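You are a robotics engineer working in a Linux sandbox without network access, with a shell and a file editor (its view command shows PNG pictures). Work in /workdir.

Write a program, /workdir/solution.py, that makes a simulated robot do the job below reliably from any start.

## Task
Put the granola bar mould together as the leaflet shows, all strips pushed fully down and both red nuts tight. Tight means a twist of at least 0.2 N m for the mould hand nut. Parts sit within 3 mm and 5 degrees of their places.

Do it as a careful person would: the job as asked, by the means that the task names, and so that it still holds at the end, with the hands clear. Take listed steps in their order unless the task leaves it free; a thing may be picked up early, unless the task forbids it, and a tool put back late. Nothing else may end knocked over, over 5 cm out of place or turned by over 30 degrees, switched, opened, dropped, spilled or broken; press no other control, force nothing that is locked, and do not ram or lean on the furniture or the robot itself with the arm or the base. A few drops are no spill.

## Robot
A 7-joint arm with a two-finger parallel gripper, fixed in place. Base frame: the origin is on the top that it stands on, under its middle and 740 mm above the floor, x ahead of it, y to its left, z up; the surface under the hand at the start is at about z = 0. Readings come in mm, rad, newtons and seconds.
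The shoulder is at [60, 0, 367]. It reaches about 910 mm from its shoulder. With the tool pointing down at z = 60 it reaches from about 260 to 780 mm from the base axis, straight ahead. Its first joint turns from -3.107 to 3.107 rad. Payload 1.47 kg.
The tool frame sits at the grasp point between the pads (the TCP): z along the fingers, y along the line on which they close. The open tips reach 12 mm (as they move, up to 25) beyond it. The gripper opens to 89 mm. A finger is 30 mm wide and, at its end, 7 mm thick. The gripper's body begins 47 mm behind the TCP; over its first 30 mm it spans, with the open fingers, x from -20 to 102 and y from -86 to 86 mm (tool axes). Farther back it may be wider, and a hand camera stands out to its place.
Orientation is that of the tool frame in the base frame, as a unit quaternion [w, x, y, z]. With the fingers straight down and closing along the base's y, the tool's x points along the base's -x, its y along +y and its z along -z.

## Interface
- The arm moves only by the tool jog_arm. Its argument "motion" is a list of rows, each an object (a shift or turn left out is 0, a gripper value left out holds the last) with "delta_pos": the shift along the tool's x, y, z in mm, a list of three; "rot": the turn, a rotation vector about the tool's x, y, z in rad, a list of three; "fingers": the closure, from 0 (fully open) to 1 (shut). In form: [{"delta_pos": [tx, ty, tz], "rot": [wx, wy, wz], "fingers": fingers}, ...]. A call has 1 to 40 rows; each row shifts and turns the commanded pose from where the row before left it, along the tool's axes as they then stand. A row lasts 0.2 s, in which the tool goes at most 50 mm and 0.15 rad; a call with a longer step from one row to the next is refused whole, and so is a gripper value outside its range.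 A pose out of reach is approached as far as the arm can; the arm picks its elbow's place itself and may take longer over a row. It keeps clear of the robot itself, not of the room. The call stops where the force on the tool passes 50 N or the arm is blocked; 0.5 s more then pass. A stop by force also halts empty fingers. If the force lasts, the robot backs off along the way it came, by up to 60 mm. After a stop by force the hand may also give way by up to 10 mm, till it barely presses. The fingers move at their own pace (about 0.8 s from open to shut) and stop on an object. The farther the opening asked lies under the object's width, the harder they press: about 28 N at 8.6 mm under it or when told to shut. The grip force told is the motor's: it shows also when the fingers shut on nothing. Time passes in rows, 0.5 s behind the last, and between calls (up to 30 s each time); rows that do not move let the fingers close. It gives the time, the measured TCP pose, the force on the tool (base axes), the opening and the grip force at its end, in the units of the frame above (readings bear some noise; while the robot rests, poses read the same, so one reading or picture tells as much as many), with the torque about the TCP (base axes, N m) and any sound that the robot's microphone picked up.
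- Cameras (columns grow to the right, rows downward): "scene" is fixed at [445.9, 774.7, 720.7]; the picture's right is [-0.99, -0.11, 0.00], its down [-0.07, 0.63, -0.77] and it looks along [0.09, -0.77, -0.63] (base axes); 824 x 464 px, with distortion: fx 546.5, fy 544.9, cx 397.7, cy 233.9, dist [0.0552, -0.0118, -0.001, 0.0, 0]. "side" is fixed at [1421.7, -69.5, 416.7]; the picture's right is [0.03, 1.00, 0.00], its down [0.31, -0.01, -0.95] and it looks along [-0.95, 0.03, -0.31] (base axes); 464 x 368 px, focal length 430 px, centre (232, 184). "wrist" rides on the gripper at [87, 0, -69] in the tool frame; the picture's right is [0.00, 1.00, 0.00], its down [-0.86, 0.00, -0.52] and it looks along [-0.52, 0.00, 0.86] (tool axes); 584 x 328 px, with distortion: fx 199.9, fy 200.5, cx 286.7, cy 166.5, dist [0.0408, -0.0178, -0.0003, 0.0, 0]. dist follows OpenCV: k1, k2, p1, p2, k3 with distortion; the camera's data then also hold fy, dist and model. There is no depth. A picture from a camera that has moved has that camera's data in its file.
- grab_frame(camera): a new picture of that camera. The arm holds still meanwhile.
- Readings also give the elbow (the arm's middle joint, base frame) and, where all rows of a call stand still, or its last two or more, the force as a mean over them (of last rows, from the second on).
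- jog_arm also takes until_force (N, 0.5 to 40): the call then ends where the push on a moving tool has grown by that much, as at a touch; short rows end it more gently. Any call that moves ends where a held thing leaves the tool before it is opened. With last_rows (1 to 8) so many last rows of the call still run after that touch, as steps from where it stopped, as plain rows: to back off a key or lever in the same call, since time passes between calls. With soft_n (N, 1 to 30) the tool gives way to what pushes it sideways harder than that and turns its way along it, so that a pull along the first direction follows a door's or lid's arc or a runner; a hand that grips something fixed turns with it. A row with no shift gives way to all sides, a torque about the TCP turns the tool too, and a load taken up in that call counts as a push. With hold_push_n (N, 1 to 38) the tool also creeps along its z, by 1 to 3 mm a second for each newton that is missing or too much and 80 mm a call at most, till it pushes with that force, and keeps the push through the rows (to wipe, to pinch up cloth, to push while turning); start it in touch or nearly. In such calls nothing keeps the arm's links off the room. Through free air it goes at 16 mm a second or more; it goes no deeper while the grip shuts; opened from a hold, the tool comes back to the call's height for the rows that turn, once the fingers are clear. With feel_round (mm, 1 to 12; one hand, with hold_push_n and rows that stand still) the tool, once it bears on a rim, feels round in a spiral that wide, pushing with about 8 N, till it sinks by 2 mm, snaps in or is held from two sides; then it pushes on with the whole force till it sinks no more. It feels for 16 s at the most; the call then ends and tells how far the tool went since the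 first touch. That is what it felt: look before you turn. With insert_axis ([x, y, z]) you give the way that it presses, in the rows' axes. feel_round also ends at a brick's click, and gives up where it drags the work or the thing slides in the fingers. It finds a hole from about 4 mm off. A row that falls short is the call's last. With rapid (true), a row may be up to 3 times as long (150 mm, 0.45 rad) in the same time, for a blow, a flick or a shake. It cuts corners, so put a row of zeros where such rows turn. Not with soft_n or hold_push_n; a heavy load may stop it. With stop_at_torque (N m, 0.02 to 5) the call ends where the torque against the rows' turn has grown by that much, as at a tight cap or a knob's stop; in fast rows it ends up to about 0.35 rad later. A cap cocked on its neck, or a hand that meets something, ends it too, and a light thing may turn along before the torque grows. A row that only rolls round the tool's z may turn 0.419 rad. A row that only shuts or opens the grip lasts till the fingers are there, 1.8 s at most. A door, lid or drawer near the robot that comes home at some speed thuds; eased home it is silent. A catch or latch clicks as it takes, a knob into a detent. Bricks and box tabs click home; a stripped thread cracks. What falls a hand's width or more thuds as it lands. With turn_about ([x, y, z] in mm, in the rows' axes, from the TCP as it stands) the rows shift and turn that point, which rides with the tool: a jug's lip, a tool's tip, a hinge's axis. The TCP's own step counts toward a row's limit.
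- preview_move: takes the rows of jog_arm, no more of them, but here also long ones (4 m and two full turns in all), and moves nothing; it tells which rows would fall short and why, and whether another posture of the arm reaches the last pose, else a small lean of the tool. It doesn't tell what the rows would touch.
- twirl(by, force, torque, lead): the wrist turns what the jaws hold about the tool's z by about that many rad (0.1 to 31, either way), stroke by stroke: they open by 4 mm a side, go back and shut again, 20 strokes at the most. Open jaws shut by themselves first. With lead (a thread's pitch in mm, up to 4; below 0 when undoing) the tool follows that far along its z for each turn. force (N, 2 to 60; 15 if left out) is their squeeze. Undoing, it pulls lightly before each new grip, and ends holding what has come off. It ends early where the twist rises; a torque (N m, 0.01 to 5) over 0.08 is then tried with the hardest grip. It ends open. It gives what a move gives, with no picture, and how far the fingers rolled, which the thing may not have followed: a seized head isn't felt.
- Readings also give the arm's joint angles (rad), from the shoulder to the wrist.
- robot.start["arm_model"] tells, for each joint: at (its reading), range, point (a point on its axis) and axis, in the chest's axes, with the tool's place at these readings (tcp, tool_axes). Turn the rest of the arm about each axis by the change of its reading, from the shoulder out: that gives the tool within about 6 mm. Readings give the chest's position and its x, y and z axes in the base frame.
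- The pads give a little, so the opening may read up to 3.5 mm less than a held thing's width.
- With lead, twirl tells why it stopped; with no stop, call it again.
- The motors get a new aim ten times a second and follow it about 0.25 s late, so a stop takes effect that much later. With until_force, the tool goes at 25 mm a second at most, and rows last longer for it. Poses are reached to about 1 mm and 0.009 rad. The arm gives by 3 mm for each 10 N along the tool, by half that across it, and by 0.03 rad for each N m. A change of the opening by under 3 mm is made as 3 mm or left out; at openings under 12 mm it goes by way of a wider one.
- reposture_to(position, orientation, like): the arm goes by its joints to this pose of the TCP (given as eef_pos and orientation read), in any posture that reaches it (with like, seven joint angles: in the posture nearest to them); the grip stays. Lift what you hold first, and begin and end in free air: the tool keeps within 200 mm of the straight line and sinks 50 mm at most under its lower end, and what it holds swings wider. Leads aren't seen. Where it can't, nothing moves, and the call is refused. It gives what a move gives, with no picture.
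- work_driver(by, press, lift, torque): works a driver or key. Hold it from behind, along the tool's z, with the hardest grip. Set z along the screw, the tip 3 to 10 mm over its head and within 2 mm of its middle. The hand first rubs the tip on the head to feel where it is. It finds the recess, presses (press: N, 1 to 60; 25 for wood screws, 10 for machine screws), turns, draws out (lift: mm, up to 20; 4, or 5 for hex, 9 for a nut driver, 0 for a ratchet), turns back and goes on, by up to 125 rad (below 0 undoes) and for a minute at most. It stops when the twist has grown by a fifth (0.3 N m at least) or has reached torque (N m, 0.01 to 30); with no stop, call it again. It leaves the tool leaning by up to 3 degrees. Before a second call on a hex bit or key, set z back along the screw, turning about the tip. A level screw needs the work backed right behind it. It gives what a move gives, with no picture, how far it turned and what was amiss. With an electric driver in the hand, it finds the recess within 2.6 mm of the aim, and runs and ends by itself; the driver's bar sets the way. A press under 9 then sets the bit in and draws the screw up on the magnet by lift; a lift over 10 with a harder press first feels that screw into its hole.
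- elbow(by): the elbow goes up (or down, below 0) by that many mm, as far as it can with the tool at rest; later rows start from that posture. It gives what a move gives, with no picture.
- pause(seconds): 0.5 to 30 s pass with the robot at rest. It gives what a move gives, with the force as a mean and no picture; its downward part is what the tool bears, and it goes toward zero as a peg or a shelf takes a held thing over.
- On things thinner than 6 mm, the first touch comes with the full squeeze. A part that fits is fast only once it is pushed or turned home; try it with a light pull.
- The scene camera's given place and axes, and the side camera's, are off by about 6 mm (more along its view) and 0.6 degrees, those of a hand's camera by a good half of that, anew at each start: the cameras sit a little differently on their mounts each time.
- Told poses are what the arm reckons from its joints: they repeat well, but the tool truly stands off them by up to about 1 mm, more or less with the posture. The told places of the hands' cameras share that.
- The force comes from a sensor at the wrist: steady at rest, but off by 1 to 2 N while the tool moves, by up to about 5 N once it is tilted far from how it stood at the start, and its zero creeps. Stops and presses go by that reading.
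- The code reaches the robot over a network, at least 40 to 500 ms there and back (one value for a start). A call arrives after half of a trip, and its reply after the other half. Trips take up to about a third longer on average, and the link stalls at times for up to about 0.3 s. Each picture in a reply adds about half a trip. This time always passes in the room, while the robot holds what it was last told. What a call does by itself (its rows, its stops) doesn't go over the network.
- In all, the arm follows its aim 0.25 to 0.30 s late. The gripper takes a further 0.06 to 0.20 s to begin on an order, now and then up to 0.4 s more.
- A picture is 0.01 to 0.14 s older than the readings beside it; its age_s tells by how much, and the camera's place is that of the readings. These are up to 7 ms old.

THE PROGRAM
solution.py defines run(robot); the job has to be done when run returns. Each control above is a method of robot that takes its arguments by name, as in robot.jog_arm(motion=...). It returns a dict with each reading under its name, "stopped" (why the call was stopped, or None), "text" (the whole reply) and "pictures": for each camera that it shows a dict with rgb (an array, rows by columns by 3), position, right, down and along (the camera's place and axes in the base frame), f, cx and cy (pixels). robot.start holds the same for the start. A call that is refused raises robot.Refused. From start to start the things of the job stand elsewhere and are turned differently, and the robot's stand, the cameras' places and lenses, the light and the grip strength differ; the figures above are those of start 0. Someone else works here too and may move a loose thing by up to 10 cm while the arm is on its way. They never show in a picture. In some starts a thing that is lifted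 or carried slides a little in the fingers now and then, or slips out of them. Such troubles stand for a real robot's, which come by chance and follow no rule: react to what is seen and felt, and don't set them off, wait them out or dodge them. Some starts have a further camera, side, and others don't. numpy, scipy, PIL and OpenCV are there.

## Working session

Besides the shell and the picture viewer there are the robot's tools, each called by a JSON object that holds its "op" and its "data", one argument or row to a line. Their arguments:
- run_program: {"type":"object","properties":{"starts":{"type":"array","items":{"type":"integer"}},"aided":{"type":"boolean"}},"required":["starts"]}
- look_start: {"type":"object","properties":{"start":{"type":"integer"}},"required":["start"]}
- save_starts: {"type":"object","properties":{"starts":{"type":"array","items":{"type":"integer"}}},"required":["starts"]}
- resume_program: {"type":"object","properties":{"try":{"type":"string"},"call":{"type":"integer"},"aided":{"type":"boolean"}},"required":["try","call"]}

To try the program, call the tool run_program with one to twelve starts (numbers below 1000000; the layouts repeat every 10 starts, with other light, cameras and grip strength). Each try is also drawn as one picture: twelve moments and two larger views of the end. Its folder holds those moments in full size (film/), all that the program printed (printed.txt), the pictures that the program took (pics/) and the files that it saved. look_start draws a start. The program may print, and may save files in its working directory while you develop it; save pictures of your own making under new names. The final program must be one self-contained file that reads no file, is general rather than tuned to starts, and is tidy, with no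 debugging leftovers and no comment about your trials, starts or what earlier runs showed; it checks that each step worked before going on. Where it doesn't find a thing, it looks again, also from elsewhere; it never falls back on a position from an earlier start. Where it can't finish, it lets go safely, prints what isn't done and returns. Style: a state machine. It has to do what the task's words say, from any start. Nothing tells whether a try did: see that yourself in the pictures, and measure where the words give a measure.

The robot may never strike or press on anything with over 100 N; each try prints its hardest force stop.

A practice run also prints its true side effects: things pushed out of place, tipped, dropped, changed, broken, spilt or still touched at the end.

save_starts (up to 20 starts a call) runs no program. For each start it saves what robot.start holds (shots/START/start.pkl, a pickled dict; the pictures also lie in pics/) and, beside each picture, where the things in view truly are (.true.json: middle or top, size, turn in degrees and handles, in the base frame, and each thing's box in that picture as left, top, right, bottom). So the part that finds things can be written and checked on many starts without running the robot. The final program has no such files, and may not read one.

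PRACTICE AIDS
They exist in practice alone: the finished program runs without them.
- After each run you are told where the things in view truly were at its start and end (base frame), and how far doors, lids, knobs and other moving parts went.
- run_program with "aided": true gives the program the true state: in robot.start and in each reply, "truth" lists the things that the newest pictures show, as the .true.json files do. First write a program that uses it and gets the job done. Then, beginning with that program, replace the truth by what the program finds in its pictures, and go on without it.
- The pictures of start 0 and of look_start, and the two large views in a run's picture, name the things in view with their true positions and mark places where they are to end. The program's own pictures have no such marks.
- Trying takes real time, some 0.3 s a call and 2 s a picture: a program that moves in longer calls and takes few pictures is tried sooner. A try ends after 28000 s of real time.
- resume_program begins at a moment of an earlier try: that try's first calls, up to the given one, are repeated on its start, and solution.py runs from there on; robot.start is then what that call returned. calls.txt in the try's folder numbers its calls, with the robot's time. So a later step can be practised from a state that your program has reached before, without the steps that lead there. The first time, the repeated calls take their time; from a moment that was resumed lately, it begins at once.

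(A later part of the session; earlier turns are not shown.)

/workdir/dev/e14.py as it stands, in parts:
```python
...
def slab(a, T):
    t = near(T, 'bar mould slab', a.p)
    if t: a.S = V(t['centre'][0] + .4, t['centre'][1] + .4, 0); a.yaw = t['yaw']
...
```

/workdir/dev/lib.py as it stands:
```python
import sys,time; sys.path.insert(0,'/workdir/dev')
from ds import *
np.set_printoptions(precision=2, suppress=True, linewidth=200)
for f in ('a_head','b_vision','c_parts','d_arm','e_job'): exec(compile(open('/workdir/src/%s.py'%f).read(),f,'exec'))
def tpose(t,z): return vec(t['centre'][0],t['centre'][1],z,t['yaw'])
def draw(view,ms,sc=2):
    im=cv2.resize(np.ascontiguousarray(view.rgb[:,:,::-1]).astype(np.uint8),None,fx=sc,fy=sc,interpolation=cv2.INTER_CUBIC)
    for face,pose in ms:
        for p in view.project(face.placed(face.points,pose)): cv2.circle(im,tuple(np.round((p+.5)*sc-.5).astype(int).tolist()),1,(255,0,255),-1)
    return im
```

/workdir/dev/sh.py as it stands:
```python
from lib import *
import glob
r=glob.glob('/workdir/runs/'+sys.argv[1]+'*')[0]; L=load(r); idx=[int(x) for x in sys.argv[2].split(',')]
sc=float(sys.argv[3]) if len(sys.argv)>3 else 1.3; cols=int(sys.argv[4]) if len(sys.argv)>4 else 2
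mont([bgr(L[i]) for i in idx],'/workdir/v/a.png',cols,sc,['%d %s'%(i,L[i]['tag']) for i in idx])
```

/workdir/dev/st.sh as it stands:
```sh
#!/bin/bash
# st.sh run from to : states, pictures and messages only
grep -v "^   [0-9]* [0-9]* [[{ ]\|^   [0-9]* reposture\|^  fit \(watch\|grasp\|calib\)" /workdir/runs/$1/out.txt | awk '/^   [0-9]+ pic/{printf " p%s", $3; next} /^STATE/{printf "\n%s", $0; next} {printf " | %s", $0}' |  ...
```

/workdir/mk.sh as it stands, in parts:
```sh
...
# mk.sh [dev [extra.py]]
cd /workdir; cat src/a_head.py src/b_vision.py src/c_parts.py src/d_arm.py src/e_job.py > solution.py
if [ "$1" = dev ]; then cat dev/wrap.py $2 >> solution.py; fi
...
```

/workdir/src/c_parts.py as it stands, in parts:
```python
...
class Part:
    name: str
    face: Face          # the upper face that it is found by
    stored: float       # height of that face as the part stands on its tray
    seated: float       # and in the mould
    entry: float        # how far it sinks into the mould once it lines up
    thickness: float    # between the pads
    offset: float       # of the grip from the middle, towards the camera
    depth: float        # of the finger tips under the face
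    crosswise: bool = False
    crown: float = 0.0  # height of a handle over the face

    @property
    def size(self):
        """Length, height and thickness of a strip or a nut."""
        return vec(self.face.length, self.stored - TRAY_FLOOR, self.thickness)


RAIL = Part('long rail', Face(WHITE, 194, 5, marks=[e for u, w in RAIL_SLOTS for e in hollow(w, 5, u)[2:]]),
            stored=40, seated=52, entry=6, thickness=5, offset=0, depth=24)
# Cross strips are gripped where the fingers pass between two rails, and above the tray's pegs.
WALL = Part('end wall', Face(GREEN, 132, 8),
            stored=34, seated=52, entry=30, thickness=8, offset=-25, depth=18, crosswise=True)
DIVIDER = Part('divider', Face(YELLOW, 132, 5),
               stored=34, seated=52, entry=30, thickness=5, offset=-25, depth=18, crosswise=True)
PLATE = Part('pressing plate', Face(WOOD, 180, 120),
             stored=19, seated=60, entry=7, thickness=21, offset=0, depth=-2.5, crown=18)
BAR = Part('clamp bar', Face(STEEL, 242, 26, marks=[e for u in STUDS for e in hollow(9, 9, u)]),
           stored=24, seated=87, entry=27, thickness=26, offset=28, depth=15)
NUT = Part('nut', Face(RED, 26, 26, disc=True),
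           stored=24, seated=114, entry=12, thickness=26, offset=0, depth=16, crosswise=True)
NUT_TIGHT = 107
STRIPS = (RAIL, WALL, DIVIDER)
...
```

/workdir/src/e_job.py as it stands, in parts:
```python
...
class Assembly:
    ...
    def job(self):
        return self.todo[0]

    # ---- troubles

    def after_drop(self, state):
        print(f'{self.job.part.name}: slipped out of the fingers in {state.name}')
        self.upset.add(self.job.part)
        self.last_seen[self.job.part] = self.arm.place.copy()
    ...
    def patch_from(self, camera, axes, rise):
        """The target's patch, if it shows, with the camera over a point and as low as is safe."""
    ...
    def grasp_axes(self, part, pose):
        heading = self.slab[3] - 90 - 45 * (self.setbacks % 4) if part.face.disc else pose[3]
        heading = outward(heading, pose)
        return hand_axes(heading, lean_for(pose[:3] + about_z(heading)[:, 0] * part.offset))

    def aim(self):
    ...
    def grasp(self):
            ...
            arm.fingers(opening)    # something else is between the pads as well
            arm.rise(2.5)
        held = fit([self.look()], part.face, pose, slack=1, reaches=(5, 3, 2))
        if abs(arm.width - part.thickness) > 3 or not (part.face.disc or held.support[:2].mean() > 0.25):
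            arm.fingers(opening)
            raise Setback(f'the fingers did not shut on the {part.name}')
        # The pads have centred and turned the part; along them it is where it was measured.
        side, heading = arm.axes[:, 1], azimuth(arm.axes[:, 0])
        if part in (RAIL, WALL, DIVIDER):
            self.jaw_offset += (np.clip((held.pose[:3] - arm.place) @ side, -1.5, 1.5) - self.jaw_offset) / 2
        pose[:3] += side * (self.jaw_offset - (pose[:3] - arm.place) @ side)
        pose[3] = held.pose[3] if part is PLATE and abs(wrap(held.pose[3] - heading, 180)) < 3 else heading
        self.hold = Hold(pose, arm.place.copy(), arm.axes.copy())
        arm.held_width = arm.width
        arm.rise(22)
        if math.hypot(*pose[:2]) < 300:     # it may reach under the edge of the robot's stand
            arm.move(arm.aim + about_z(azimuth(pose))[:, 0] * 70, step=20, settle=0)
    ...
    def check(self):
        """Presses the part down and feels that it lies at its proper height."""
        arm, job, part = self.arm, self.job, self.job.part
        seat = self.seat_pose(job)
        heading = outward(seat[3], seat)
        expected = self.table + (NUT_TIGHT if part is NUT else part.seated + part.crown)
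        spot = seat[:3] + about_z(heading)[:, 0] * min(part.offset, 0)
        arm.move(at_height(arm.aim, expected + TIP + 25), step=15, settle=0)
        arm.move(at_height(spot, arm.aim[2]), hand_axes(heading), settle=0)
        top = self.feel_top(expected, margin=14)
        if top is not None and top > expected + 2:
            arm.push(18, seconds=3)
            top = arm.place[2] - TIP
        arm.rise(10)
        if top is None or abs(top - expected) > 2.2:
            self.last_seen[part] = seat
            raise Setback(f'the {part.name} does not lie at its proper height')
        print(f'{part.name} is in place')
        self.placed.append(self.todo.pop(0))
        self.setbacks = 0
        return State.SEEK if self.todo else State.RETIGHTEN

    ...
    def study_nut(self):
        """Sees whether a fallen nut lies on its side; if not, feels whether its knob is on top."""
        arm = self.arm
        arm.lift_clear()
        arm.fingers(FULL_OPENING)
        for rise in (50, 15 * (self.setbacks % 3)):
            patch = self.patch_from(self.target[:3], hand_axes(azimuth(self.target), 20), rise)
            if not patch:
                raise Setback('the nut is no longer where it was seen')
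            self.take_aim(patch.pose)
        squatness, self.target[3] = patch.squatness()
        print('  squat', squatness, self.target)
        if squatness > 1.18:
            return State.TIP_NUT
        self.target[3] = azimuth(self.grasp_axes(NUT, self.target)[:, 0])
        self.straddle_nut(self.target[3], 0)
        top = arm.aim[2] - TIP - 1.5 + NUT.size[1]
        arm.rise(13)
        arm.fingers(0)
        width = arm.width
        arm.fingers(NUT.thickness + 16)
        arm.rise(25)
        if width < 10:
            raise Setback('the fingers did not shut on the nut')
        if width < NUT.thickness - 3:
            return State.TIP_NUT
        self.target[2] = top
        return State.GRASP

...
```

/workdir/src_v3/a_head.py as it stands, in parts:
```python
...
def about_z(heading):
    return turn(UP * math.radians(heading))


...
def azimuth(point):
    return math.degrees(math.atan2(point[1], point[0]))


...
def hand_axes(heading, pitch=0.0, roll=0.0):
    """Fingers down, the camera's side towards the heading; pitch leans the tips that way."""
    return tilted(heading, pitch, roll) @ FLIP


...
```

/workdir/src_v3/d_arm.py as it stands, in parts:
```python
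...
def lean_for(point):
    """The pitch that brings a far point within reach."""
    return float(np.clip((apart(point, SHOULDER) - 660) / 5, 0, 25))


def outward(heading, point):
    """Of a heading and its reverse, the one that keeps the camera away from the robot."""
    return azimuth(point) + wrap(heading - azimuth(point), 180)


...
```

```bash
cd /workdir; dev/st.sh 031_start20 | cut -c1-200 | sed -n '21,26p;37,80p'
```

```text
21: GRASP clamp bar call 150 [285.41 144.45 11.97 146.02] p33 p34 | DROP 180 [([280.0, 139.0, 12.0], 140.0, 2)]
22: SEEK clamp bar call 166 p35
23: AIM clamp bar call 169 [279.55 137.57 13.13 139.74] p36
24: GRASP clamp bar call 172 [278.86 138.69 11.35 139.94] | GRASP: the fingers met something over the clamp bar
25: SEEK clamp bar call 176 p37
26: AIM clamp bar call 181 [279.69 137.64 13.48 139.74] p38
37: SEEK nut call 226 p45
38: AIM nut call 231 [333.79 295.72 23.12 0. ] p46
39: GRASP nut call 234 [334.46 295.68 23.76 -0. ] p47 p48 | DROP 80 [([405.0, 225.0, 14.0], 123.0, 0), ([413.0, 250.0, 17.0], -112.0, 90)]
40: SEEK nut call 249 p49 p50 p51 p52
41: STUDY_NUT nut call 258 [402.1 230.14 13.1 90. ] p53 p54 | squat 1.0144158262892726 [404.15 224. 13.1 -20.97]
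42: GRASP nut call 278 [404.15 224. 22.5 90.1 ] p55 p56 | DROP 80 [([353.0, 214.0, 17.0], -65.0, 90), ([410.0, 252.0, 17.0], -116.0, 90)]
43: SEEK nut call 293 p57
44: STUDY_NUT nut call 296 [351.23 212.84 13.1 116.57] p58 p59 | squat 1.256889748053291 [ 352.73 212.88 13.1 -155.85]
45: TIP_NUT nut call 304 [ 352.73 212.88 13.1 -155.85]
46: STUDY_NUT nut call 321 [404.51 224.01 23.1 90.49] p60 p61 | squat 1.0120652852316123 [408.04 218.05 13.1 123.79]
47: GRASP nut call 342 [408.04 218.05 22.7 90.1 ] p62 p63 | DROP 80 [([384.0, 169.0, 17.0], -80.0, 90), ([408.0, 256.0, 17.0], -118.0, 90)]
48: SEEK nut call 357 p64
49: STUDY_NUT nut call 360 [407.25 256.08 13.1 63.43] p65 p66 | squat 1.2201035976717394 [407.66 255.23 13.1 -26.16]
50: TIP_NUT nut call 368 [407.66 255.23 13.1 -26.16]
51: STUDY_NUT nut call 383 [407.79 218.05 23.1 89.84] p67 p68 | squat 1.00432950064357 [410.58 213.59 13.1 68.85]
52: GRASP nut call 404 [410.58 213.59 22.6 90.1 ] p69 p70 | DROP 80 [([384.0, 168.0, 17.0], -80.0, 90), ([440.0, 227.0, 14.0], -56.0, 180)]
53: SEEK nut call 419 p71
54: STUDY_NUT nut call 422 [381.86 167.28 13.1 90. ] p72 p73 | squat 1.2576089120136886 [ 382.71 167.4 13.1 -170.02]
55: TIP_NUT nut call 430 [ 382.71 167.4 13.1 -170.02]
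56: STUDY_NUT nut call 445 [410.11 213.59 23.1 90.32] p74 p75 | squat 1.0012125339834435 [415.88 208.01 13.1 7.6 ] | STUDY_NUT: the fingers did not shut on the nut
57: SEEK nut call 466 p76
58: STUDY_NUT nut call 471 [416.18 208.22 13.1 135. ] p77 p78 | squat 1.0102498490864462 [415.88 208.63 13.1 56.99]
59: GRASP nut call 489 [415.88 208.63 22.3 45.1 ] p79
```

```bash
cd /workdir; dev/st.sh 031_start24 | cut -c1-230 | sed -n '25,80p'; grep -B7 "forearm on" runs/031_start24/out.txt | cut -c1-160 | head -12
```

```text
25: SEEK nut call 189 p38
26: AIM nut call 194 [337.76 256.36 23.43 0. ] p39
27: GRASP nut call 197 [336.82 256.83 23.97 -0. ] p40 p41 | DROP 80 [([398.0, 196.0, 14.0], 137.0, 0), ([329.0, 251.0, 14.0], 128.0, 0)]
28: SEEK nut call 212 p42
29: STUDY_NUT nut call 215 [328.36 250.32 13.4 90. ] p43 p44 | squat 1.007012191434103 [329.33 251. 13.4 -79.98]
30: GRASP nut call 235 [329.33 251. 22.9 90.18] p45 p46 | DROP 80 [([398.0, 196.0, 14.0], 137.0, 0), ([282.0, 206.0, 14.0], 85.0, 180)]
31: SEEK nut call 250 p47
32: STUDY_NUT nut call 253 [399.38 195.06 13.4 90. ] p48 p49 | squat 1.0065129299459943 [398.91 196.8 13.4 65.4 ] | STUDY_NUT: the fingers did not shut on the nut
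33: SEEK nut call 273 p50
34: STUDY_NUT nut call 278 [397.98 197. 13.4 90. ] p51 p52 | squat 1.00897503627525 [ 398.9 197.26 13.4 -128.38]
35: GRASP nut call 296 [398.9 197.26 22.7 45.18] p53 p54 | DROP 80 [([344.0, 237.0, 17.0], 149.0, 58), ([282.0, 206.0, 14.0], 85.0, 180)]
36: SEEK nut call 311 p55
37: STUDY_NUT nut call 314 [344.6 236.26 13.4 90. ] p56 p57 | squat 1.0194604574799926 [344.75 237.26 13.4 170.83]
38: GRASP nut call 332 [344.75 237.26 22.8 90.18] p58 | GRASP: the fingers did not shut on the nut
39: SEEK nut call 347 p59
40: STUDY_NUT nut call 353 [343.88 235.22 13.4 45. ] p60 p61 | squat 1.0143025394447625 [343.99 236.86 13.4 168.83]
41: TIP_NUT nut call 371 [343.99 236.86 13.4 45.18] | TIP_NUT: the fingers did not shut on the nut
42: SEEK nut call 379 p62
43: STUDY_NUT nut call 384 [282.38 206.36 13.4 180. ] | STUDY_NUT: the arm fell short of its aim (stopped in row 4: the arm was blocked (forearm on something outside); the commanded pose is now the measured one)
44: SEEK nut call 389 p63
45: STUDY_NUT nut call 394 [283.9 209.34 13.4 90. ] | STUDY_NUT: the arm fell short of its aim (out of reach)
46: SEEK nut call 399 p64
47: STUDY_NUT nut call 404 [283.88 208.96 13.4 90. ] | STUDY_NUT: the arm fell short of its aim (out of reach) | NOT RECOVERED nut
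   383 9  [301.4, 208.0, 339.7] F [0.0, -0.1, 0.3] Tz 0.01 w 88.9 t 628.7 J [ 47 -48  -5 160  -9  48  14]  
   384 pic 62
STATE STUDY_NUT nut call 384 [282.38 206.36  13.4  180.  ]
   385 1  [301.4, 208.0, 339.7] F [-0.2, 0.0, 0.3] Tz 0.01 w 88.9 t 630.0 J [ 47 -48  -5 160  -9  48  14]  
   386 7  [239.2, 175.6, 187.5] F [-0.1, -0.1, 0.4] Tz 0.01 w 88.9 t 633.5 J [ 92 -94 -73 181 -90  83  58]  
   387 4  [238.9, 175.3, 279.9] F [0.1, 0.0, 0.4] Tz 0.01 w 88.9 t 635.8 J [104 -95 -45 171 -63  92  60]  
   388 reposture_to  [235.9, 172.8, 279.2] F [-0.4, 0.0, 0.4] Tz 0.0 w 88.9 t 637.6 J [ 56 -71 -10 177 -18  55  23]  
   389 5  [237.8, 173.6, 196.1] F [-0.1, 0.0, 0.4] Tz 0.0 w 88.9 t 639.5 J [ 91 -98 -72 181 -88  86  55] stopped in row 4: the arm was blocked (forearm on somet
STUDY_NUT: the arm fell short of its aim (stopped in row 4: the arm was blocked (forearm on something outside); the commanded pose is now the measured one)
```

```bash
cd /workdir; grep "^   17[3-6] \|^   46[0-6] " runs/031_start20/out.txt | cut -c1-150; grep -A14 "GRASP clamp bar call 14" runs/031_start22/out.txt | cut -c1-150 | head -0; tail -32 runs/031_start22/out.txt | cut -c1-170 | head -16; cd dev; python3 sh.py 031_start20 36,75
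```

```text
   173 1  [302.1, 119.7, 117.7] F [-0.2, 0.0, 0.2] Tz 0.01 w 41.6 t 266.7 J [  2  -9  28 169  12  19  58]  
   174 1  [299.9, 120.8, 117.6] F [0.0, -0.2, -0.1] Tz 0.0 w 41.6 t 267.5 J [  3  -9  28 169  13  19  58]  
   175 4  [300.4, 121.1, 50.5] F [-0.3, 0.0, 0.1] Tz 0.01 w 41.6 t 268.9 J [ 16  14   2 166 -30   1  88]  
   176 10 {'until_force': 7} [300.5, 121.2, 39.5] F [-0.2, 0.3, -0.2] Tz 0.01 w 41.6 t 270.7 J [ 22  17  -3 165 -31  -2  89] stopped in row 6: the for
   460 7  [416.5, 211.5, 100.2] F [-0.8, 0.0, 0.0] Tz 0.03 w 42.1 t 736.3 J [ 33  17  -2 141   1  23 -61]  
   461 40 {'until_force': 4} [416.5, 212.1, 47.3] F [-0.5, 0.2, 1.0] Tz 0.02 w 42.4 t 742.8 J [ 32  26  -1 139   2  14 -61] stopped in row 30: the for
   462 1  [416.2, 212.2, 48.4] F [-0.6, 0.1, 0.1] Tz 0.02 w 42.1 t 743.6 J [ 32  26  -1 139   2  15 -61]  
   463 2  [415.6, 211.4, 61.1] F [-0.6, -0.1, 0.0] Tz 0.02 w 42.1 t 744.6 J [ 32  24  -1 140   1  17 -60]  
   464 1  [416.3, 211.3, 61.8] F [-0.8, 0.0, -0.1] Tz 0.02 w 0.0 t 745.8 J [ 32  24  -1 140   1  17 -61]  
   465 1  [416.3, 211.3, 61.7] F [-0.6, 0.1, -0.1] Tz 0.02 w 42.4 t 747.2 J [ 32  24  -1 140   1  17 -61]  
   466 3  [416.3, 211.4, 86.5] F [-0.7, 0.2, 0.0] Tz 0.02 w 42.4 t 748.4 J [ 32  19  -1 140   1  21 -60]  
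   175 4  [254.5, 180.0, 115.6] F [-0.1, -0.4, 0.4] Tz 0.0 w 88.4 t 278.5 J [ 72 -10 -34 170 -17  19 -57]  
   176 pic 36
STATE GRASP clamp bar call 176 [265.6  153.65  11.69 110.91]
   177 1  [254.5, 180.0, 115.6] F [0.0, -0.3, 0.4] Tz 0.0 w 42.4 t 280.2 J [ 72 -10 -34 170 -17  19 -57]  
   178 1  [255.3, 180.4, 115.5] F [-0.1, -0.4, 0.3] Tz 0.0 w 42.4 t 281.0 J [ 72  -9 -34 170 -17  19 -57]  
   179 4  [255.4, 179.9, 50.6] F [0.0, -0.3, 0.6] Tz 0.01 w 42.4 t 282.6 J [  60   14   -5  165   46    1 -102]  
   180 10 {'until_force': 7} [255.1, 180.0, 27.5] F [0.1, -0.5, 2.5] Tz 0.03 w 42.4 t 285.2 J [  44   22   11  162   52   -5 -108] stopped in row 10: the force on the too
   181 1  [255.3, 180.1, 30.0] F [-0.1, -0.4, 0.5] Tz 0.0 w 42.4 t 285.9 J [  45   21   10  162   52   -5 -108]  
   182 1  [255.5, 179.9, 29.9] F [-0.1, -0.6, 0.6] Tz 0.02 w 26.0 t 287.1 J [  45   21   10  162   52   -5 -108]  
   183 pic 37
  fit grasp [265.73 153.46  10.88 111.  ] [0.88 0.88 0.   1.   0.67 0.  ] 
   184 2  [255.2, 179.9, 52.2] F [0.0, -0.4, -1.1] Tz 0.0 w 26.0 t 288.2 J [  61   14   -6  165   45    2 -101]  
   185 5  [255.3, 179.7, 179.8] F [-0.1, -0.5, -1.2] Tz 0.01 w 26.0 t 290.0 J [ 75 -30 -39 167 -28  41 -48]  
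   186 22  [555.7, 16.6, 179.3] F [-0.2, -0.4, -1.0] Tz 0.01 w 26.0 t 295.0 J [ 51  27 -52 120  29  47  26]  
   187 3  [555.4, 18.4, 171.2] F [0.2, -0.5, -1.0] Tz 0.01 w 26.0 t 296.2 J [ 51  28 -51 120  30  46  26]  
   188 38 {'until_force': 5} [555.0, 19.3, 39.4] F [0.0, 0.0, 0.4] Tz 0.0 w 0.0 t 303.2 J [ 38  44 -34 118  47  33  15] stopped in row 34: the held thing left the tool; t
```

View /workdir/v/a.png

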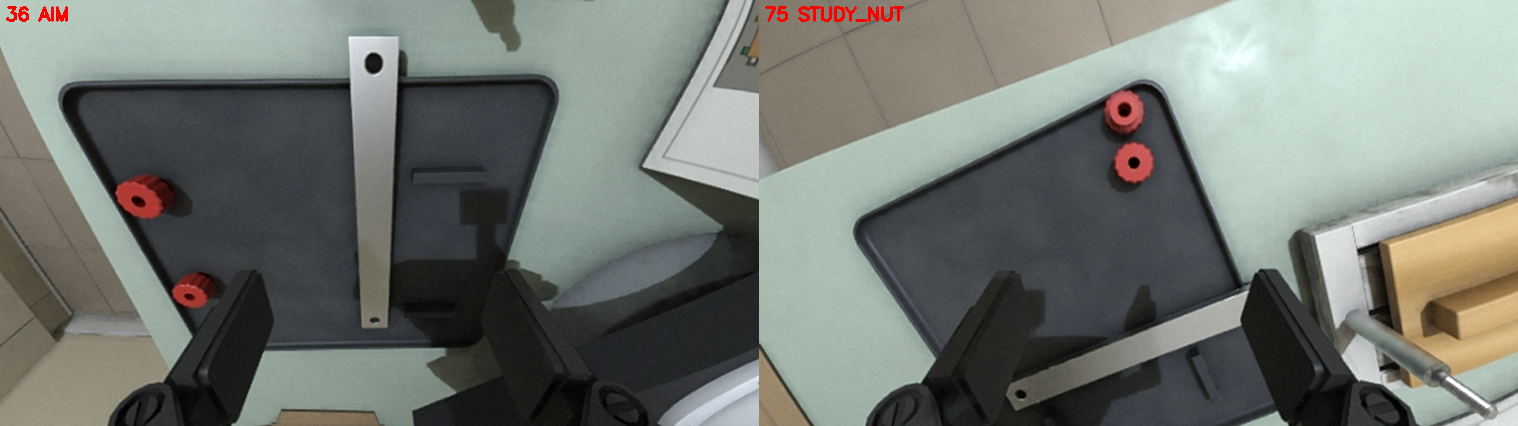

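```bash
cd /workdir; python3 - <<'EOF'
def sub(f, a, b, n=1):
    s=open(f).read(); assert s.count(a)==n, (f,a,s.count(a)); open(f,'w').write(s.replace(a,b))
B='src/b_vision.py'; E='src/e_job.py'; C='src/c_parts.py'
sub(C,"    offset: float       # of the grip from the middle, towards the camera\n","    grips: tuple        # places to take it by, try after try, from its middle towards the camera\n")
sub(C,"thickness=5, offset=0, depth=24","thickness=5, grips=(0, 0, 45), depth=24")
sub(C,"offset=-25","grips=(-25, -25, 25)",2)
sub(C,"thickness=21, offset=0","thickness=21, grips=(0,)")
sub(C,"offset=28","grips=(28, 0, -28)")
sub(C,"thickness=26, offset=0","thickness=26, grips=(0,)")
sub(E,'''        heading = self.slab[3] - 90 - 45 * (self.setbacks % 4) if part.face.disc else pose[3]
        heading = outward(heading, pose)
        return hand_axes(heading, lean_for(pose[:3] + about_z(heading)[:, 0] * part.offset))
''','''        """A round part is taken another way round at each try, and sideways on near the robot."""
        swings = (0, -45, 85, 45) if math.hypot(*pose[:2]) > 400 else (-85, 85, -60, 60)
        heading = azimuth(pose) + swings[self.setbacks % 4] if part.face.disc else outward(pose[3], pose)
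        return hand_axes(heading, lean_for(pose[:3] + about_z(heading)[:, 0] * self.grip))
''')
sub(E,'''[:, 0] * part.offset
''','''[:, 0] * self.grip
''')
sub(E,"min(part.offset, 0)","min(part.grips[0], 0)")
sub(E,'''        return self.todo[0]
''','''        return self.todo[0]

    @property
    def grip(self):
        grips = self.job.part.grips
        return grips[self.setbacks % len(grips)]
''')
sub(E,"patch = self.patch_from(self.target[:3], hand_axes(azimuth(self.target), 20), rise)","patch = self.patch_from(self.target[:3], self.grasp_axes(NUT, self.target), rise)")
sub(E,"        if part in (RAIL, WALL, DIVIDER):","        if part in STRIPS:")
EOF
sed -i 's/L\[-30:\]/L[-14:]/' dev/wrap.py; ./mk.sh dev "dev/drop.py dev/d1.py"
```

```text
(no output)
```

{"op": "run_program", "data": {
  "starts": [40,42,44,46],
  "aided": true
}}

```text
start 40: the program ran to its end; ended at 1750 s after 1063 calls; force stops 0; side effects: none; picture: runs/032_start40/film.png
truly, at the start (base frame, mm): end wall middle [779.0, -174.0, 19.0], turned 132.0 degrees; bar divider middle [756.0, -195.0, 19.0], turned 132.0 degrees; end wall middle [733.0, -216.0, 19.0], turned 132.0 degrees; bar divider middle [710.0, -236.0, 19.0], turned 132.0 degrees; bar divider middle [687.0, -257.0, 19.0], turned 132.0 degrees; bar divider middle [664.0, -278.0, 19.0], turned 132.0 degrees; long rail middle [641.0, -299.0, 22.0], turned 132.0 degrees; long rail middle [618.0, -319.0, 22.0], turned 132.0 degrees; long rail middle [595.0, -340.0, 22.0], turned 132.0 degrees; pressing plate middle [307.0, 192.0, 21.0], turned 140.0 degrees; clamp bar middle [225.0, 117.0, 20.0], turned 140.0 degrees; mould hand nut middle [404.0, 239.0, 14.0], turned 140.0 degrees;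 mould hand nut middle [335.0, 296.0, 14.0], turned 140.0 degrees; bar mould fittings tray middle [283.0, 186.0, 8.0], turned 140.0 degrees
truly, at the end (base frame, mm): end wall middle [814.0, -217.0, 19.0], turned 120.0 degrees; bar divider middle [788.0, -232.0, 19.0], turned 120.0 degrees; end wall middle [760.0, -249.0, 19.0], turned 120.0 degrees; bar divider middle [734.0, -263.0, 19.0], turned 120.0 degrees; bar divider middle [706.0, -280.0, 19.0], turned 120.0 degrees; bar divider middle [680.0, -296.0, 19.0], turned 120.0 degrees; long rail middle [427.0, -111.0, 34.0], turned 135.0 degrees; long rail middle [463.0, -74.0, 34.0], turned 135.0 degrees; long rail middle [546.0, 13.0, 3.0], turned 127.0 degrees; pressing plate middle [307.0, 192.0, 21.0], turned 140.0 degrees; clamp bar middle [225.0, 117.0, 20.0], turned 140.0 degrees; mould hand nut middle [404.0, 239.0, 14.0], turned 140.0 degrees; mould hand nut middle [335.0, 296.0, 14.0], turned 140.0 degrees; bar mould slab middle [463.0, -74.0, 53.0], turned 135.0 degrees; bar mould fittings tray middle [283.0, 186.0, 8.0], turned 140.0 degrees; bar mould leaflet middle [240.0, -261.0, 133.0], turned 126.0 degrees
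PLAN {2: 58.91850992062933, 3: 138.92212900874395, 7: 84.89215205972295}
FORCED DROP long rail [ 595.  -339.3  121.2]
long rail: slipped out of the fingers in CARRY
long rail: slipped out of the fingers in RETRIEVE
long rail: slipped out of the fingers in LAY_FLAT
RETRIEVE: the fingers did not shut on the long rail
INSPECT: the long rail is no longer where it was seen
long rail: slipped out of the fingers in LAY_FLAT
long rail: slipped out of the fingers in RETRIEVE
long rail: slipped out of the fingers in LAY_FLAT
not done: long rail, end wall, end wall, divider, divider, divider, divider, pressing plate, clamp bar, nut, nut

start 42: the program ran to its end; ended at 808 s after 415 calls; force stops 0; side effects: mould end8 on the floor; picture: runs/032_start42/film.png
truly, at the start (base frame, mm): end wall middle [769.0, -154.0, 19.0], turned 140.0 degrees; bar divider middle [749.0, -178.0, 19.0], turned 140.0 degrees; end wall middle [729.0, -201.0, 19.0], turned 140.0 degrees; bar divider middle [708.0, -225.0, 19.0], turned 140.0 degrees; bar divider middle [688.0, -249.0, 19.0], turned 140.0 degrees; bar divider middle [668.0, -272.0, 19.0], turned 140.0 degrees; long rail middle [648.0, -296.0, 22.0], turned 140.0 degrees; long rail middle [628.0, -319.0, 22.0], turned 140.0 degrees; long rail middle [608.0, -343.0, 22.0], turned 140.0 degrees; pressing plate middle [306.0, 165.0, 21.0], turned 123.0 degrees; clamp bar middle [205.0, 118.0, 20.0], turned 123.0 degrees; mould hand nut middle [412.0, 181.0, 14.0], turned 123.0 degrees; mould hand nut middle [363.0, 257.0, 14.0], turned 123.0 degrees; bar mould leaflet middle [289.0, -258.0, 133.0], turned 134.0 degrees; bar mould slab middle [463.0, -74.0, 53.0], turned 135.0 degrees
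truly, at the end (base frame, mm): end wall middle [869.0, 38.0, -736.0], turned 127.0 degrees; bar divider middle [749.0, -178.0, 19.0], turned 140.0 degrees; end wall middle [404.0, -15.0, 37.0], turned -135.0 degrees; bar divider middle [709.0, -225.0, 19.0], turned 140.0 degrees; bar divider middle [688.0, -248.0, 19.0], turned 140.0 degrees; bar divider middle [669.0, -272.0, 19.0], turned 140.0 degrees; long rail middle [500.0, -37.0, 34.0], turned 135.0 degrees; long rail middle [427.0, -111.0, 34.0], turned 135.0 degrees; long rail middle [464.0, -74.0, 34.0], turned 135.0 degrees; pressing plate middle [306.0, 165.0, 21.0], turned 123.0 degrees; clamp bar middle [174.0, 92.0, 8.0], turned 123.0 degrees; mould hand nut middle [412.0, 181.0, 14.0], turned 123.0 degrees; mould hand nut middle [363.0, 257.0, 14.0], turned 123.0 degrees; bar mould fittings tray middle [281.0, 167.0, 8.0], turned 123.0 degrees
PLAN {0: 128.7657174416919, 4: 71.95022387042756, 5: 21.545052120364257}
FORCED DROP long rail [ 648.7 -295.9  181.4]
long rail: slipped out of the fingers in CARRY
INSPECT: the long rail is no longer where it was seen
LAY_FLAT: it found no way there; nothing moved
FORCED DROP end wall [ 747.8 -135.6  122.4]
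end wall: slipped out of the fingers in CARRY
SEEK: no loose end wall is in view
SEEK: no loose end wall is in view
SEEK: no loose end wall is in view
not done: end wall, divider, divider, divider, divider, pressing plate, clamp bar, nut, nut

start 44: the program ran to its end; ended at 576 s after 370 calls; force stops 0; side effects: none; picture: runs/032_start44/film.png
truly, at the start (base frame, mm): end wall middle [779.0, -160.0, 19.0], turned 137.0 degrees; bar divider middle [758.0, -183.0, 19.0], turned 137.0 degrees; end wall middle [736.0, -205.0, 19.0], turned 137.0 degrees; bar divider middle [715.0, -228.0, 19.0], turned 137.0 degrees; bar divider middle [694.0, -250.0, 19.0], turned 137.0 degrees; bar divider middle [673.0, -273.0, 19.0], turned 137.0 degrees; long rail middle [651.0, -296.0, 22.0], turned 137.0 degrees; long rail middle [630.0, -318.0, 22.0], turned 137.0 degrees; long rail middle [609.0, -341.0, 22.0], turned 137.0 degrees; pressing plate middle [303.0, 154.0, 21.0], turned 137.0 degrees; clamp bar middle [216.0, 85.0, 20.0], turned 137.0 degrees; mould hand nut middle [403.0, 195.0, 14.0], turned 137.0 degrees; mould hand nut middle [337.0, 257.0, 14.0], turned 137.0 degrees; bar mould slab middle [463.0, -74.0, 53.0], turned 135.0 degrees; bar mould fittings tray middle [278.0, 150.0, 8.0], turned 137.0 degrees
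truly, at the end (base frame, mm): end wall middle [779.0, -160.0, 19.0], turned 137.0 degrees; bar divider middle [758.0, -183.0, 19.0], turned 137.0 degrees; end wall middle [736.0, -205.0, 19.0], turned 137.0 degrees; bar divider middle [715.0, -228.0, 19.0], turned 137.0 degrees; bar divider middle [694.0, -251.0, 19.0], turned 137.0 degrees; bar divider middle [675.0, -275.0, 19.0], turned 137.0 degrees; long rail middle [426.0, -110.0, 34.0], turned 135.0 degrees; long rail middle [646.0, -292.0, 16.0], turned 139.0 degrees; long rail middle [464.0, -75.0, 34.0], turned 135.0 degrees; pressing plate middle [303.0, 154.0, 21.0], turned 137.0 degrees; clamp bar middle [216.0, 85.0, 20.0], turned 137.0 degrees; mould hand nut middle [403.0, 195.0, 14.0], turned 137.0 degrees; mould hand nut middle [337.0, 257.0, 14.0], turned 137.0 degrees; bar mould parts tray middle [694.0, -251.0, 7.0], turned 137.0 degrees; bar mould slab middle [463.0, -74.0, 53.0], turned 135.0 degrees; bar mould leaflet middle [303.0, -283.0, 133.0], turned 133.0 degrees
long rail: slipped out of the fingers in CARRY
INSPECT: the long rail is no longer where it was seen
RETRIEVE: the arm fell short of its aim (out of reach)
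RETRIEVE: the arm fell short of its aim (out of reach)
RETRIEVE: the arm fell short of its aim (out of reach)
RETRIEVE: the arm fell short of its aim (out of reach)
RETRIEVE: the arm fell short of its aim (out of reach)
RETRIEVE: the arm fell short of its aim (out of reach)
RETRIEVE: the arm fell short of its aim (out of reach)
RETRIEVE: the arm fell short of its aim (out of reach)
not done: long rail, end wall, end wall, divider, divider, divider, divider, pressing plate, clamp bar, nut, nut
FINISH: the arm fell short of its aim (out of reach)
Traceback (most recent call last):
<run_path>.Setback: the arm fell short of its aim (out of reach)

start 46: the program ran to its end; ended at 7926 s after 4619 calls; force stops 0; side effects: none; picture: runs/032_start46/film.png
truly, at the start (base frame, mm): end wall middle [783.0, -182.0, 19.0], turned 129.0 degrees; bar divider middle [758.0, -202.0, 19.0], turned 129.0 degrees; end wall middle [734.0, -221.0, 19.0], turned 129.0 degrees; bar divider middle [710.0, -241.0, 19.0], turned 129.0 degrees; bar divider middle [686.0, -260.0, 19.0], turned 129.0 degrees; bar divider middle [662.0, -280.0, 19.0], turned 129.0 degrees; long rail middle [638.0, -299.0, 22.0], turned 129.0 degrees; long rail middle [614.0, -319.0, 22.0], turned 129.0 degrees; long rail middle [590.0, -338.0, 22.0], turned 129.0 degrees; pressing plate middle [297.0, 158.0, 21.0], turned 141.0 degrees; clamp bar middle [217.0, 82.0, 20.0], turned 141.0 degrees; mould hand nut middle [394.0, 207.0, 14.0], turned 141.0 degrees; mould hand nut middle [324.0, 263.0, 14.0], turned 141.0 degrees; bar mould fittings tray middle [273.0, 152.0, 8.0], turned 141.0 degrees; bar mould slab middle [463.0, -74.0, 53.0], turned 135.0 degrees
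truly, at the end (base frame, mm): end wall middle [565.0, -44.0, 4.0], turned 134.0 degrees; bar divider middle [614.0, -42.0, 3.0], turned 134.0 degrees; end wall middle [403.0, -14.0, 37.0], turned 45.0 degrees; bar divider middle [709.0, -241.0, 19.0], turned 129.0 degrees; bar divider middle [685.0, -260.0, 19.0], turned 129.0 degrees; bar divider middle [662.0, -281.0, 19.0], turned 129.0 degrees; long rail middle [499.0, -37.0, 34.0], turned -45.0 degrees; long rail middle [463.0, -73.0, 34.0], turned 135.0 degrees; long rail middle [426.0, -110.0, 34.0], turned 135.0 degrees; pressing plate middle [297.0, 158.0, 21.0], turned 141.0 degrees; clamp bar middle [217.0, 82.0, 20.0], turned 141.0 degrees; mould hand nut middle [394.0, 207.0, 14.0], turned 141.0 degrees; mould hand nut middle [324.0, 263.0, 14.0], turned 141.0 degrees; bar mould slab middle [463.0, -74.0, 53.0], turned 135.0 degrees; bar mould parts tray middle [685.0, -260.0, 7.0], turned 129.0 degrees; bar mould leaflet middle [305.0, -273.0, 133.0], turned 135.0 degrees
INSPECT: the long rail is no longer where it was seen
FORCED DROP end wall [ 762.9 -156.1  151.4]
end wall: slipped out of the fingers in CARRY
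GRASP: the fingers met something over the end wall
GRASP: the fingers did not shut on the end wall
GRASP: the fingers met something over the end wall
RETRIEVE: the fingers find no room beside the end wall
RETRIEVE: the fingers find no room beside the end wall
RETRIEVE: the fingers find no room beside the end wall
RETRIEVE: the fingers find no room beside the end wall
RETRIEVE: the fingers find no room beside the end wall
RETRIEVE: the fingers find no room beside the end wall
RETRIEVE: the fingers find no room beside the end wall
not done: end wall, divider, divider, divider, divider, pressing plate, clamp bar, nut, nut
```

```bash
cd /workdir; dev/st.sh 032_start44 | cut -c1-200 | sed -n '13,27p'; grep -B8 -m1 "RETRIEVE: the arm fell" runs/032_start44/out.txt | cut -c1-150; dev/st.sh 032_start42 | cut -c1-200 | sed -n '7,45p'
```

```text
13: CARRY long rail call 72 | FORCED DROP long rail [ 630.1 -318.5 180.2] | long rail: slipped out of the fingers in CARRY
14: SEEK long rail call 77 p16
15: INSPECT long rail call 81 [466.56 -37.4 13.4 135. ] p17 p18 p19 p20 p21 p22 p23 p24 p25 | INSPECT: the long rail is no longer where it was seen
16: SEEK long rail call 104 p26
17: AIM long rail call 107 [ 608.69 -340.04 39.13 136.84] p27
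18: GRASP long rail call 110 [ 609.27 -341.25 38.94 136.71] p28
19: CARRY long rail call 117 p29
20: SEAT long rail call 120 
21: CHECK long rail call 127 | long rail is in place
22: SEEK long rail call 133 p30
23: INSPECT long rail call 138 [ 647.06 -291.46 13.4 139.17] p31 p32 p33 p34 | box [ 645.5 -291.37 14.64] [138.72 -1.89 -10.8 0.93] [0.34, 0.35, 0.33, 0.28]
24: RETRIEVE long rail call 154 | RETRIEVE: the arm fell short of its aim (out of reach)
25: INSPECT long rail call 171 [ 645.5 -291.37 32.64 138.72] p35 p36 p37 p38 | box [ 645.74 -291.76 15.03] [138.81 -1.47 -9.52 0.64] [0.3, 0.34, 0.31, 0.26]
26: RETRIEVE long rail call 187 | RETRIEVE: the arm fell short of its aim (out of reach)
27: INSPECT long rail call 204 [ 645.74 -291.76 33.03 138.81] p39 p40 p41 p42 | box [ 645.76 -291.83 15.17] [138.89 -1.4 -9.63 0.58] [0.29, 0.32, 0.29, 0.24]
   164 1  [641.9, -294.3, 50.1] F [-0.2, 0.4, 0.1] Tz 0.01 w 48.7 t 284.6 J [-20  58  -9  76  11  47   8]  
   165 3  [642.3, -294.1, 80.9] F [-0.1, 0.4, 0.0] Tz 0.0 w 48.7 t 285.9 J [-20  55 -10  77  11  49   9]  
   166 1  [647.6, -288.3, 80.8] F [0.2, 0.4, 0.2] Tz 0.0 w 48.7 t 286.8 J [-19  55 -10  76  10  50  10]  
   167 3  [647.5, -287.5, 73.4] F [0.1, 0.3, 0.2] Tz -0.01 w 48.7 t 288.2 J [-19  56 -10  76  10  49  10]  
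   168 29 {'until_force': 4} [648.2, -287.4, 57.3] F [0.1, 0.0, 0.5] Tz 0.0 w 48.7 t 291.8 J [-20  58  -9  75  11  48   9] stopped in row 14: the forc
   169 1  [648.0, -287.5, 57.9] F [0.3, 0.2, -0.1] Tz 0.0 w 48.7 t 292.7 J [-19  58  -9  75  10  48   9]  
   170 2  [647.8, -287.7, 79.6] F [0.0, 0.2, -0.2] Tz 0.01 w 48.7 t 293.8 J [-19  55 -10  76  10  50  10]  
   171 3  [699.2, -338.2, 80.2] F [0.0, 0.5, 0.1] Tz 0.01 w 48.7 t 295.4 J [-26  82  -9  26   9  72  11]  
RETRIEVE: the arm fell short of its aim (out of reach)
7: CARRY long rail call 41 | FORCED DROP long rail [ 648.7 -295.9 181.4] | long rail: slipped out of the fingers in CARRY
8: SEEK long rail call 46 p12
9: AIM long rail call 50 [ 628.92 -318.94 38.84 139.51] p13
10: GRASP long rail call 53 [ 628.56 -319.92 39.47 139.54] p14
11: CARRY long rail call 60 p15
12: SEAT long rail call 63 
13: CHECK long rail call 70 | long rail is in place
14: SEEK long rail call 76 p16
15: INSPECT long rail call 81 [465.48 -36.68 13.5 135. ] p17 p18 p19 p20 p21 p22 p23 p24 p25 | INSPECT: the long rail is no longer where it was seen
16: SEEK long rail call 106 p26
17: AIM long rail call 110 [ 607.63 -341.87 39.51 139.61] p27
18: GRASP long rail call 113 [ 608.55 -343.38 39.65 139.57] p28
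19: CARRY long rail call 120 p29
20: SEAT long rail call 123 
21: CHECK long rail call 130 | long rail is in place
22: SEEK long rail call 136 p30 p31 p32 p33 p34
23: INSPECT long rail call 149 [209.15 104.8 13.5 123.27] p35 p36 p37 p38 | box [223.51 92.58 19.27] [122.51 -0.9 1.39 1.48] [0.22, 0.21, 0.24, 0.25]
24: RETRIEVE long rail call 169 
25: LAY_FLAT long rail call 175 | LAY_FLAT: it found no way there; nothing moved
26: PUT_BACK long rail call 179 
27: SEEK long rail call 186 p39 p40 p41 p42 p43 p44
28: INSPECT long rail call 202 [ 702.53 -286.98 13.5 139.4 ] p45 p46 p47 p48 p49 | box [ 700.25 -285.01 20.79] [138.67 -3.7 51.97 1.47] [0.08, 0.09, 0.07, 0.11]
29: RETRIEVE long rail call 219 
30: LAY_FLAT long rail call 226 
31: INSPECT long rail call 233 [544.77 7.1 13.5 -44.92] p50 p51 p52 p53 p54 | box [550.5 14.86 3.73] [135.6 -0.22 5.63 0.34] [0.14, 0.15, 0.12, 0.11]
32: RETRIEVE long rail call 250 
33: ERECT long rail call 257 p55 | dips [(187.28896484375), (1.521777343750017)]
34: STAND_CLEAR long rail call 268 
35: AIM long rail call 280 [544.4 6.8 35.5 135.08] p56
36: GRASP long rail call 282 [543.51 7.22 35.04 135.13] p57
37: CARRY long rail call 289 p58
38: SEAT long rail call 292 
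39: CHECK long rail call 299 | long rail is in place
40: SEEK end wall call 305 p59
41: AIM end wall call 310 [ 729.14 -200.71 33.3 139.6 ] p60
42: GRASP end wall call 313 [ 729.35 -201.33 32.99 139.59] p61
43: CARRY end wall call 320 p62
44: SEAT end wall call 323 
45: CHECK end wall call 331 | end wall is in place
```

```bash
cd /workdir; dev/st.sh 032_start40 | cut -c1-190 | sed -n '20,52p'; echo; dev/st.sh 032_start46 | cut -c1-190 | sed -n '1,1p;7,44p' | grep -v "SEAT\|CARRY.*p[0-9]*$\|GRASP.*p[0-9]*$"
```

```text
20: SEEK long rail call 108 p20
21: INSPECT long rail call 113 [ 551.41 -346.54 12.9 131.99] p21 p22 p23 p24 p25 p26 | box [ 551.94 -347.65 -1.73] [131.87 -6.77 -22.85 1.41] [0.11, 0.1, 0.08, 0.08]
22: RETRIEVE long rail call 132 | long rail: slipped out of the fingers in RETRIEVE
23: SEEK long rail call 144 p27
24: INSPECT long rail call 149 [ 563.04 -328.86 12.9 114.65] p28 p29 p30 p31 p32 p33 | box [ 562.77 -329.06 12.57] [114.61 1.41 8.75 0.19] [0.2, 0.2, 0.19, 0.19]
25: RETRIEVE long rail call 168 
26: LAY_FLAT long rail call 174 | long rail: slipped out of the fingers in LAY_FLAT
27: SEEK long rail call 175 p34
28: INSPECT long rail call 180 [ 510.32 -353.3 12.9 123.11] p35 p36 p37 p38 p39 p40 p41 p42 | box [ 506.92 -356.13 -8.28] [124.88 -6.9 -6.78 0.81] [0.16, 0.14, 0.12]
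29: RETRIEVE long rail call 209 
30: LAY_FLAT long rail call 216 
31: INSPECT long rail call 223 [543.7 7.91 12.9 -44.85] p43 p44 p45 p46 p47 | box [545.84 8.58 3.36] [134.12 -0.43 3.05 0.44] [0.15, 0.14, 0.11, 0.1]
32: RETRIEVE long rail call 241 
33: LAY_FLAT long rail call 247 
34: INSPECT long rail call 254 [543.87 7.9 12.9 -44.86] p48 p49 p50 p51 p52 | box [543.29 7.06 2.93] [136.05 -0.29 4.18 0.48] [0.12, 0.13, 0.09, 0.1]
35: RETRIEVE long rail call 272 | RETRIEVE: the fingers did not shut on the long rail
36: INSPECT long rail call 279 [543.29 7.06 20.93 136.05] p53 p54 p55 p56 p57 p58 p59 p60 p61 | INSPECT: the long rail is no longer where it was seen
37: SEEK long rail call 305 p62
38: INSPECT long rail call 309 [601.21 -52.54 12.9 139.4 ] p63 p64 p65 p66 p67 | box [601.94 -53.78 2.6 ] [139.42 -1.62 5.42 0.42] [0.11, 0.12, 0.1, 0.1]
39: RETRIEVE long rail call 320 
40: LAY_FLAT long rail call 326 | long rail: slipped out of the fingers in LAY_FLAT
41: SEEK long rail call 327 p68
42: INSPECT long rail call 333 [611.6 -52.18 12.9 139.4 ] p69 p70 p71 p72 p73 | box [610.02 -50.61 2.82] [139.16 -1.05 5.1 0.4 ] [0.14, 0.13, 0.12, 0.1]
43: RETRIEVE long rail call 350 
44: LAY_FLAT long rail call 357 
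45: INSPECT long rail call 364 [543.76 7.88 12.9 -44.88] p74 p75 p76 p77 p78 | box [542.37 7.83 3.01] [134.22 -0.79 3.05 0.4 ] [0.13, 0.13, 0.11, 0.09]
46: RETRIEVE long rail call 382 
47: LAY_FLAT long rail call 388 
48: INSPECT long rail call 395 [543.65 7.88 12.9 -44.87] p79 p80 p81 p82 p83 | box [544.25 7.85 2.84] [134.6 -0.87 3.21 0.42] [0.13, 0.13, 0.12, 0.1]
49: RETRIEVE long rail call 413 
50: LAY_FLAT long rail call 420 
51: INSPECT long rail call 427 [543.64 7.8 12.9 -44.86] p84 p85 p86 p87 p88 | box [541.89 7.55 2.69] [135.99 -0.92 3.98 0.45] [0.12, 0.14, 0.09, 0.09]
52: RETRIEVE long rail call 445 | long rail: slipped out of the fingers in RETRIEVE

1:  | PLAN {0: 97.77968817599574, 3: 99.42370996970915, 8: 54.22154399666303}
7: CARRY long rail call 41 | FORCED DROP long rail [ 638.6 -299.7 150.9] | long rail: slipped out of the fingers in CARRY
8: SEEK long rail call 46 p12
9: INSPECT long rail call 50 [456.28 -26.32 13.5 135. ] p13 p14 p15 p16 p17 p18 p19 p20 p21 | INSPECT: the long rail is no longer where it was seen
10: SEEK long rail call 72 p22
11: AIM long rail call 75 [ 589.31 -335.72 39.18 129.05] p23
15: CHECK long rail call 95 | long rail is in place
16: SEEK long rail call 101 p26
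17: AIM long rail call 106 [ 613.75 -317.03 39.74 128.98] p27
21: CHECK long rail call 126 | long rail is in place
22: SEEK long rail call 132 p30
23: INSPECT long rail call 137 [ 670.62 -245.12 13.5 152.9 ] p31 p32 p33 p34 p35 p36 | box [ 667.36 -250.41 37.8 ] [153.08 -0.14 1.44 1.6 ] [0.12, 0.08, 0.17, 0.1]
24: RETRIEVE long rail call 161 
25: LAY_FLAT long rail call 167 
26: INSPECT long rail call 174 [544.86 8.16 13.5 -44.87] p37 p38 p39 p40 p41 | box [542.05 5.55 4.01] [135.37 -0.13 3.01 0.49] [0.11, 0.13, 0.1, 0.09]
27: RETRIEVE long rail call 192 
28: ERECT long rail call 209 p42 | dips [(0.6651367187499773), (154.78125)]
29: STAND_CLEAR long rail call 220 
30: AIM long rail call 232 [544.2 7.4 35.5 135.14] p43
34: CHECK long rail call 251 | long rail is in place
35: SEEK end wall call 257 p46
36: AIM end wall call 262 [ 782.57 -180.43 33.21 129. ] p47
38: CARRY end wall call 272 | FORCED DROP end wall [ 762.9 -156.1 151.4] | end wall: slipped out of the fingers in CARRY
39: SEEK end wall call 277 p49
40: AIM end wall call 281 [ 734.79 -218.78 33.37 128.92] p50
41: GRASP end wall call 284 [ 734.85 -220.36 33.07 128.87] | GRASP: the fingers met something over the end wall
42: INSPECT end wall call 288 [ 734.85 -220.36 33.07 128.87] p51 p52 p53 p54 | box [ 735.8 -220.36 29.58] [128.84 -0.44 -89.95 1.35] [0.29, 0.19, 0.27, 0.23]
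43: AIM end wall call 304 [ 735.8 -220.36 44.58 128.84] p55
44: GRASP end wall call 307 [ 734.66 -219.9 44.64 128.93] p56 | GRASP: the fingers did not shut on the end wall
```

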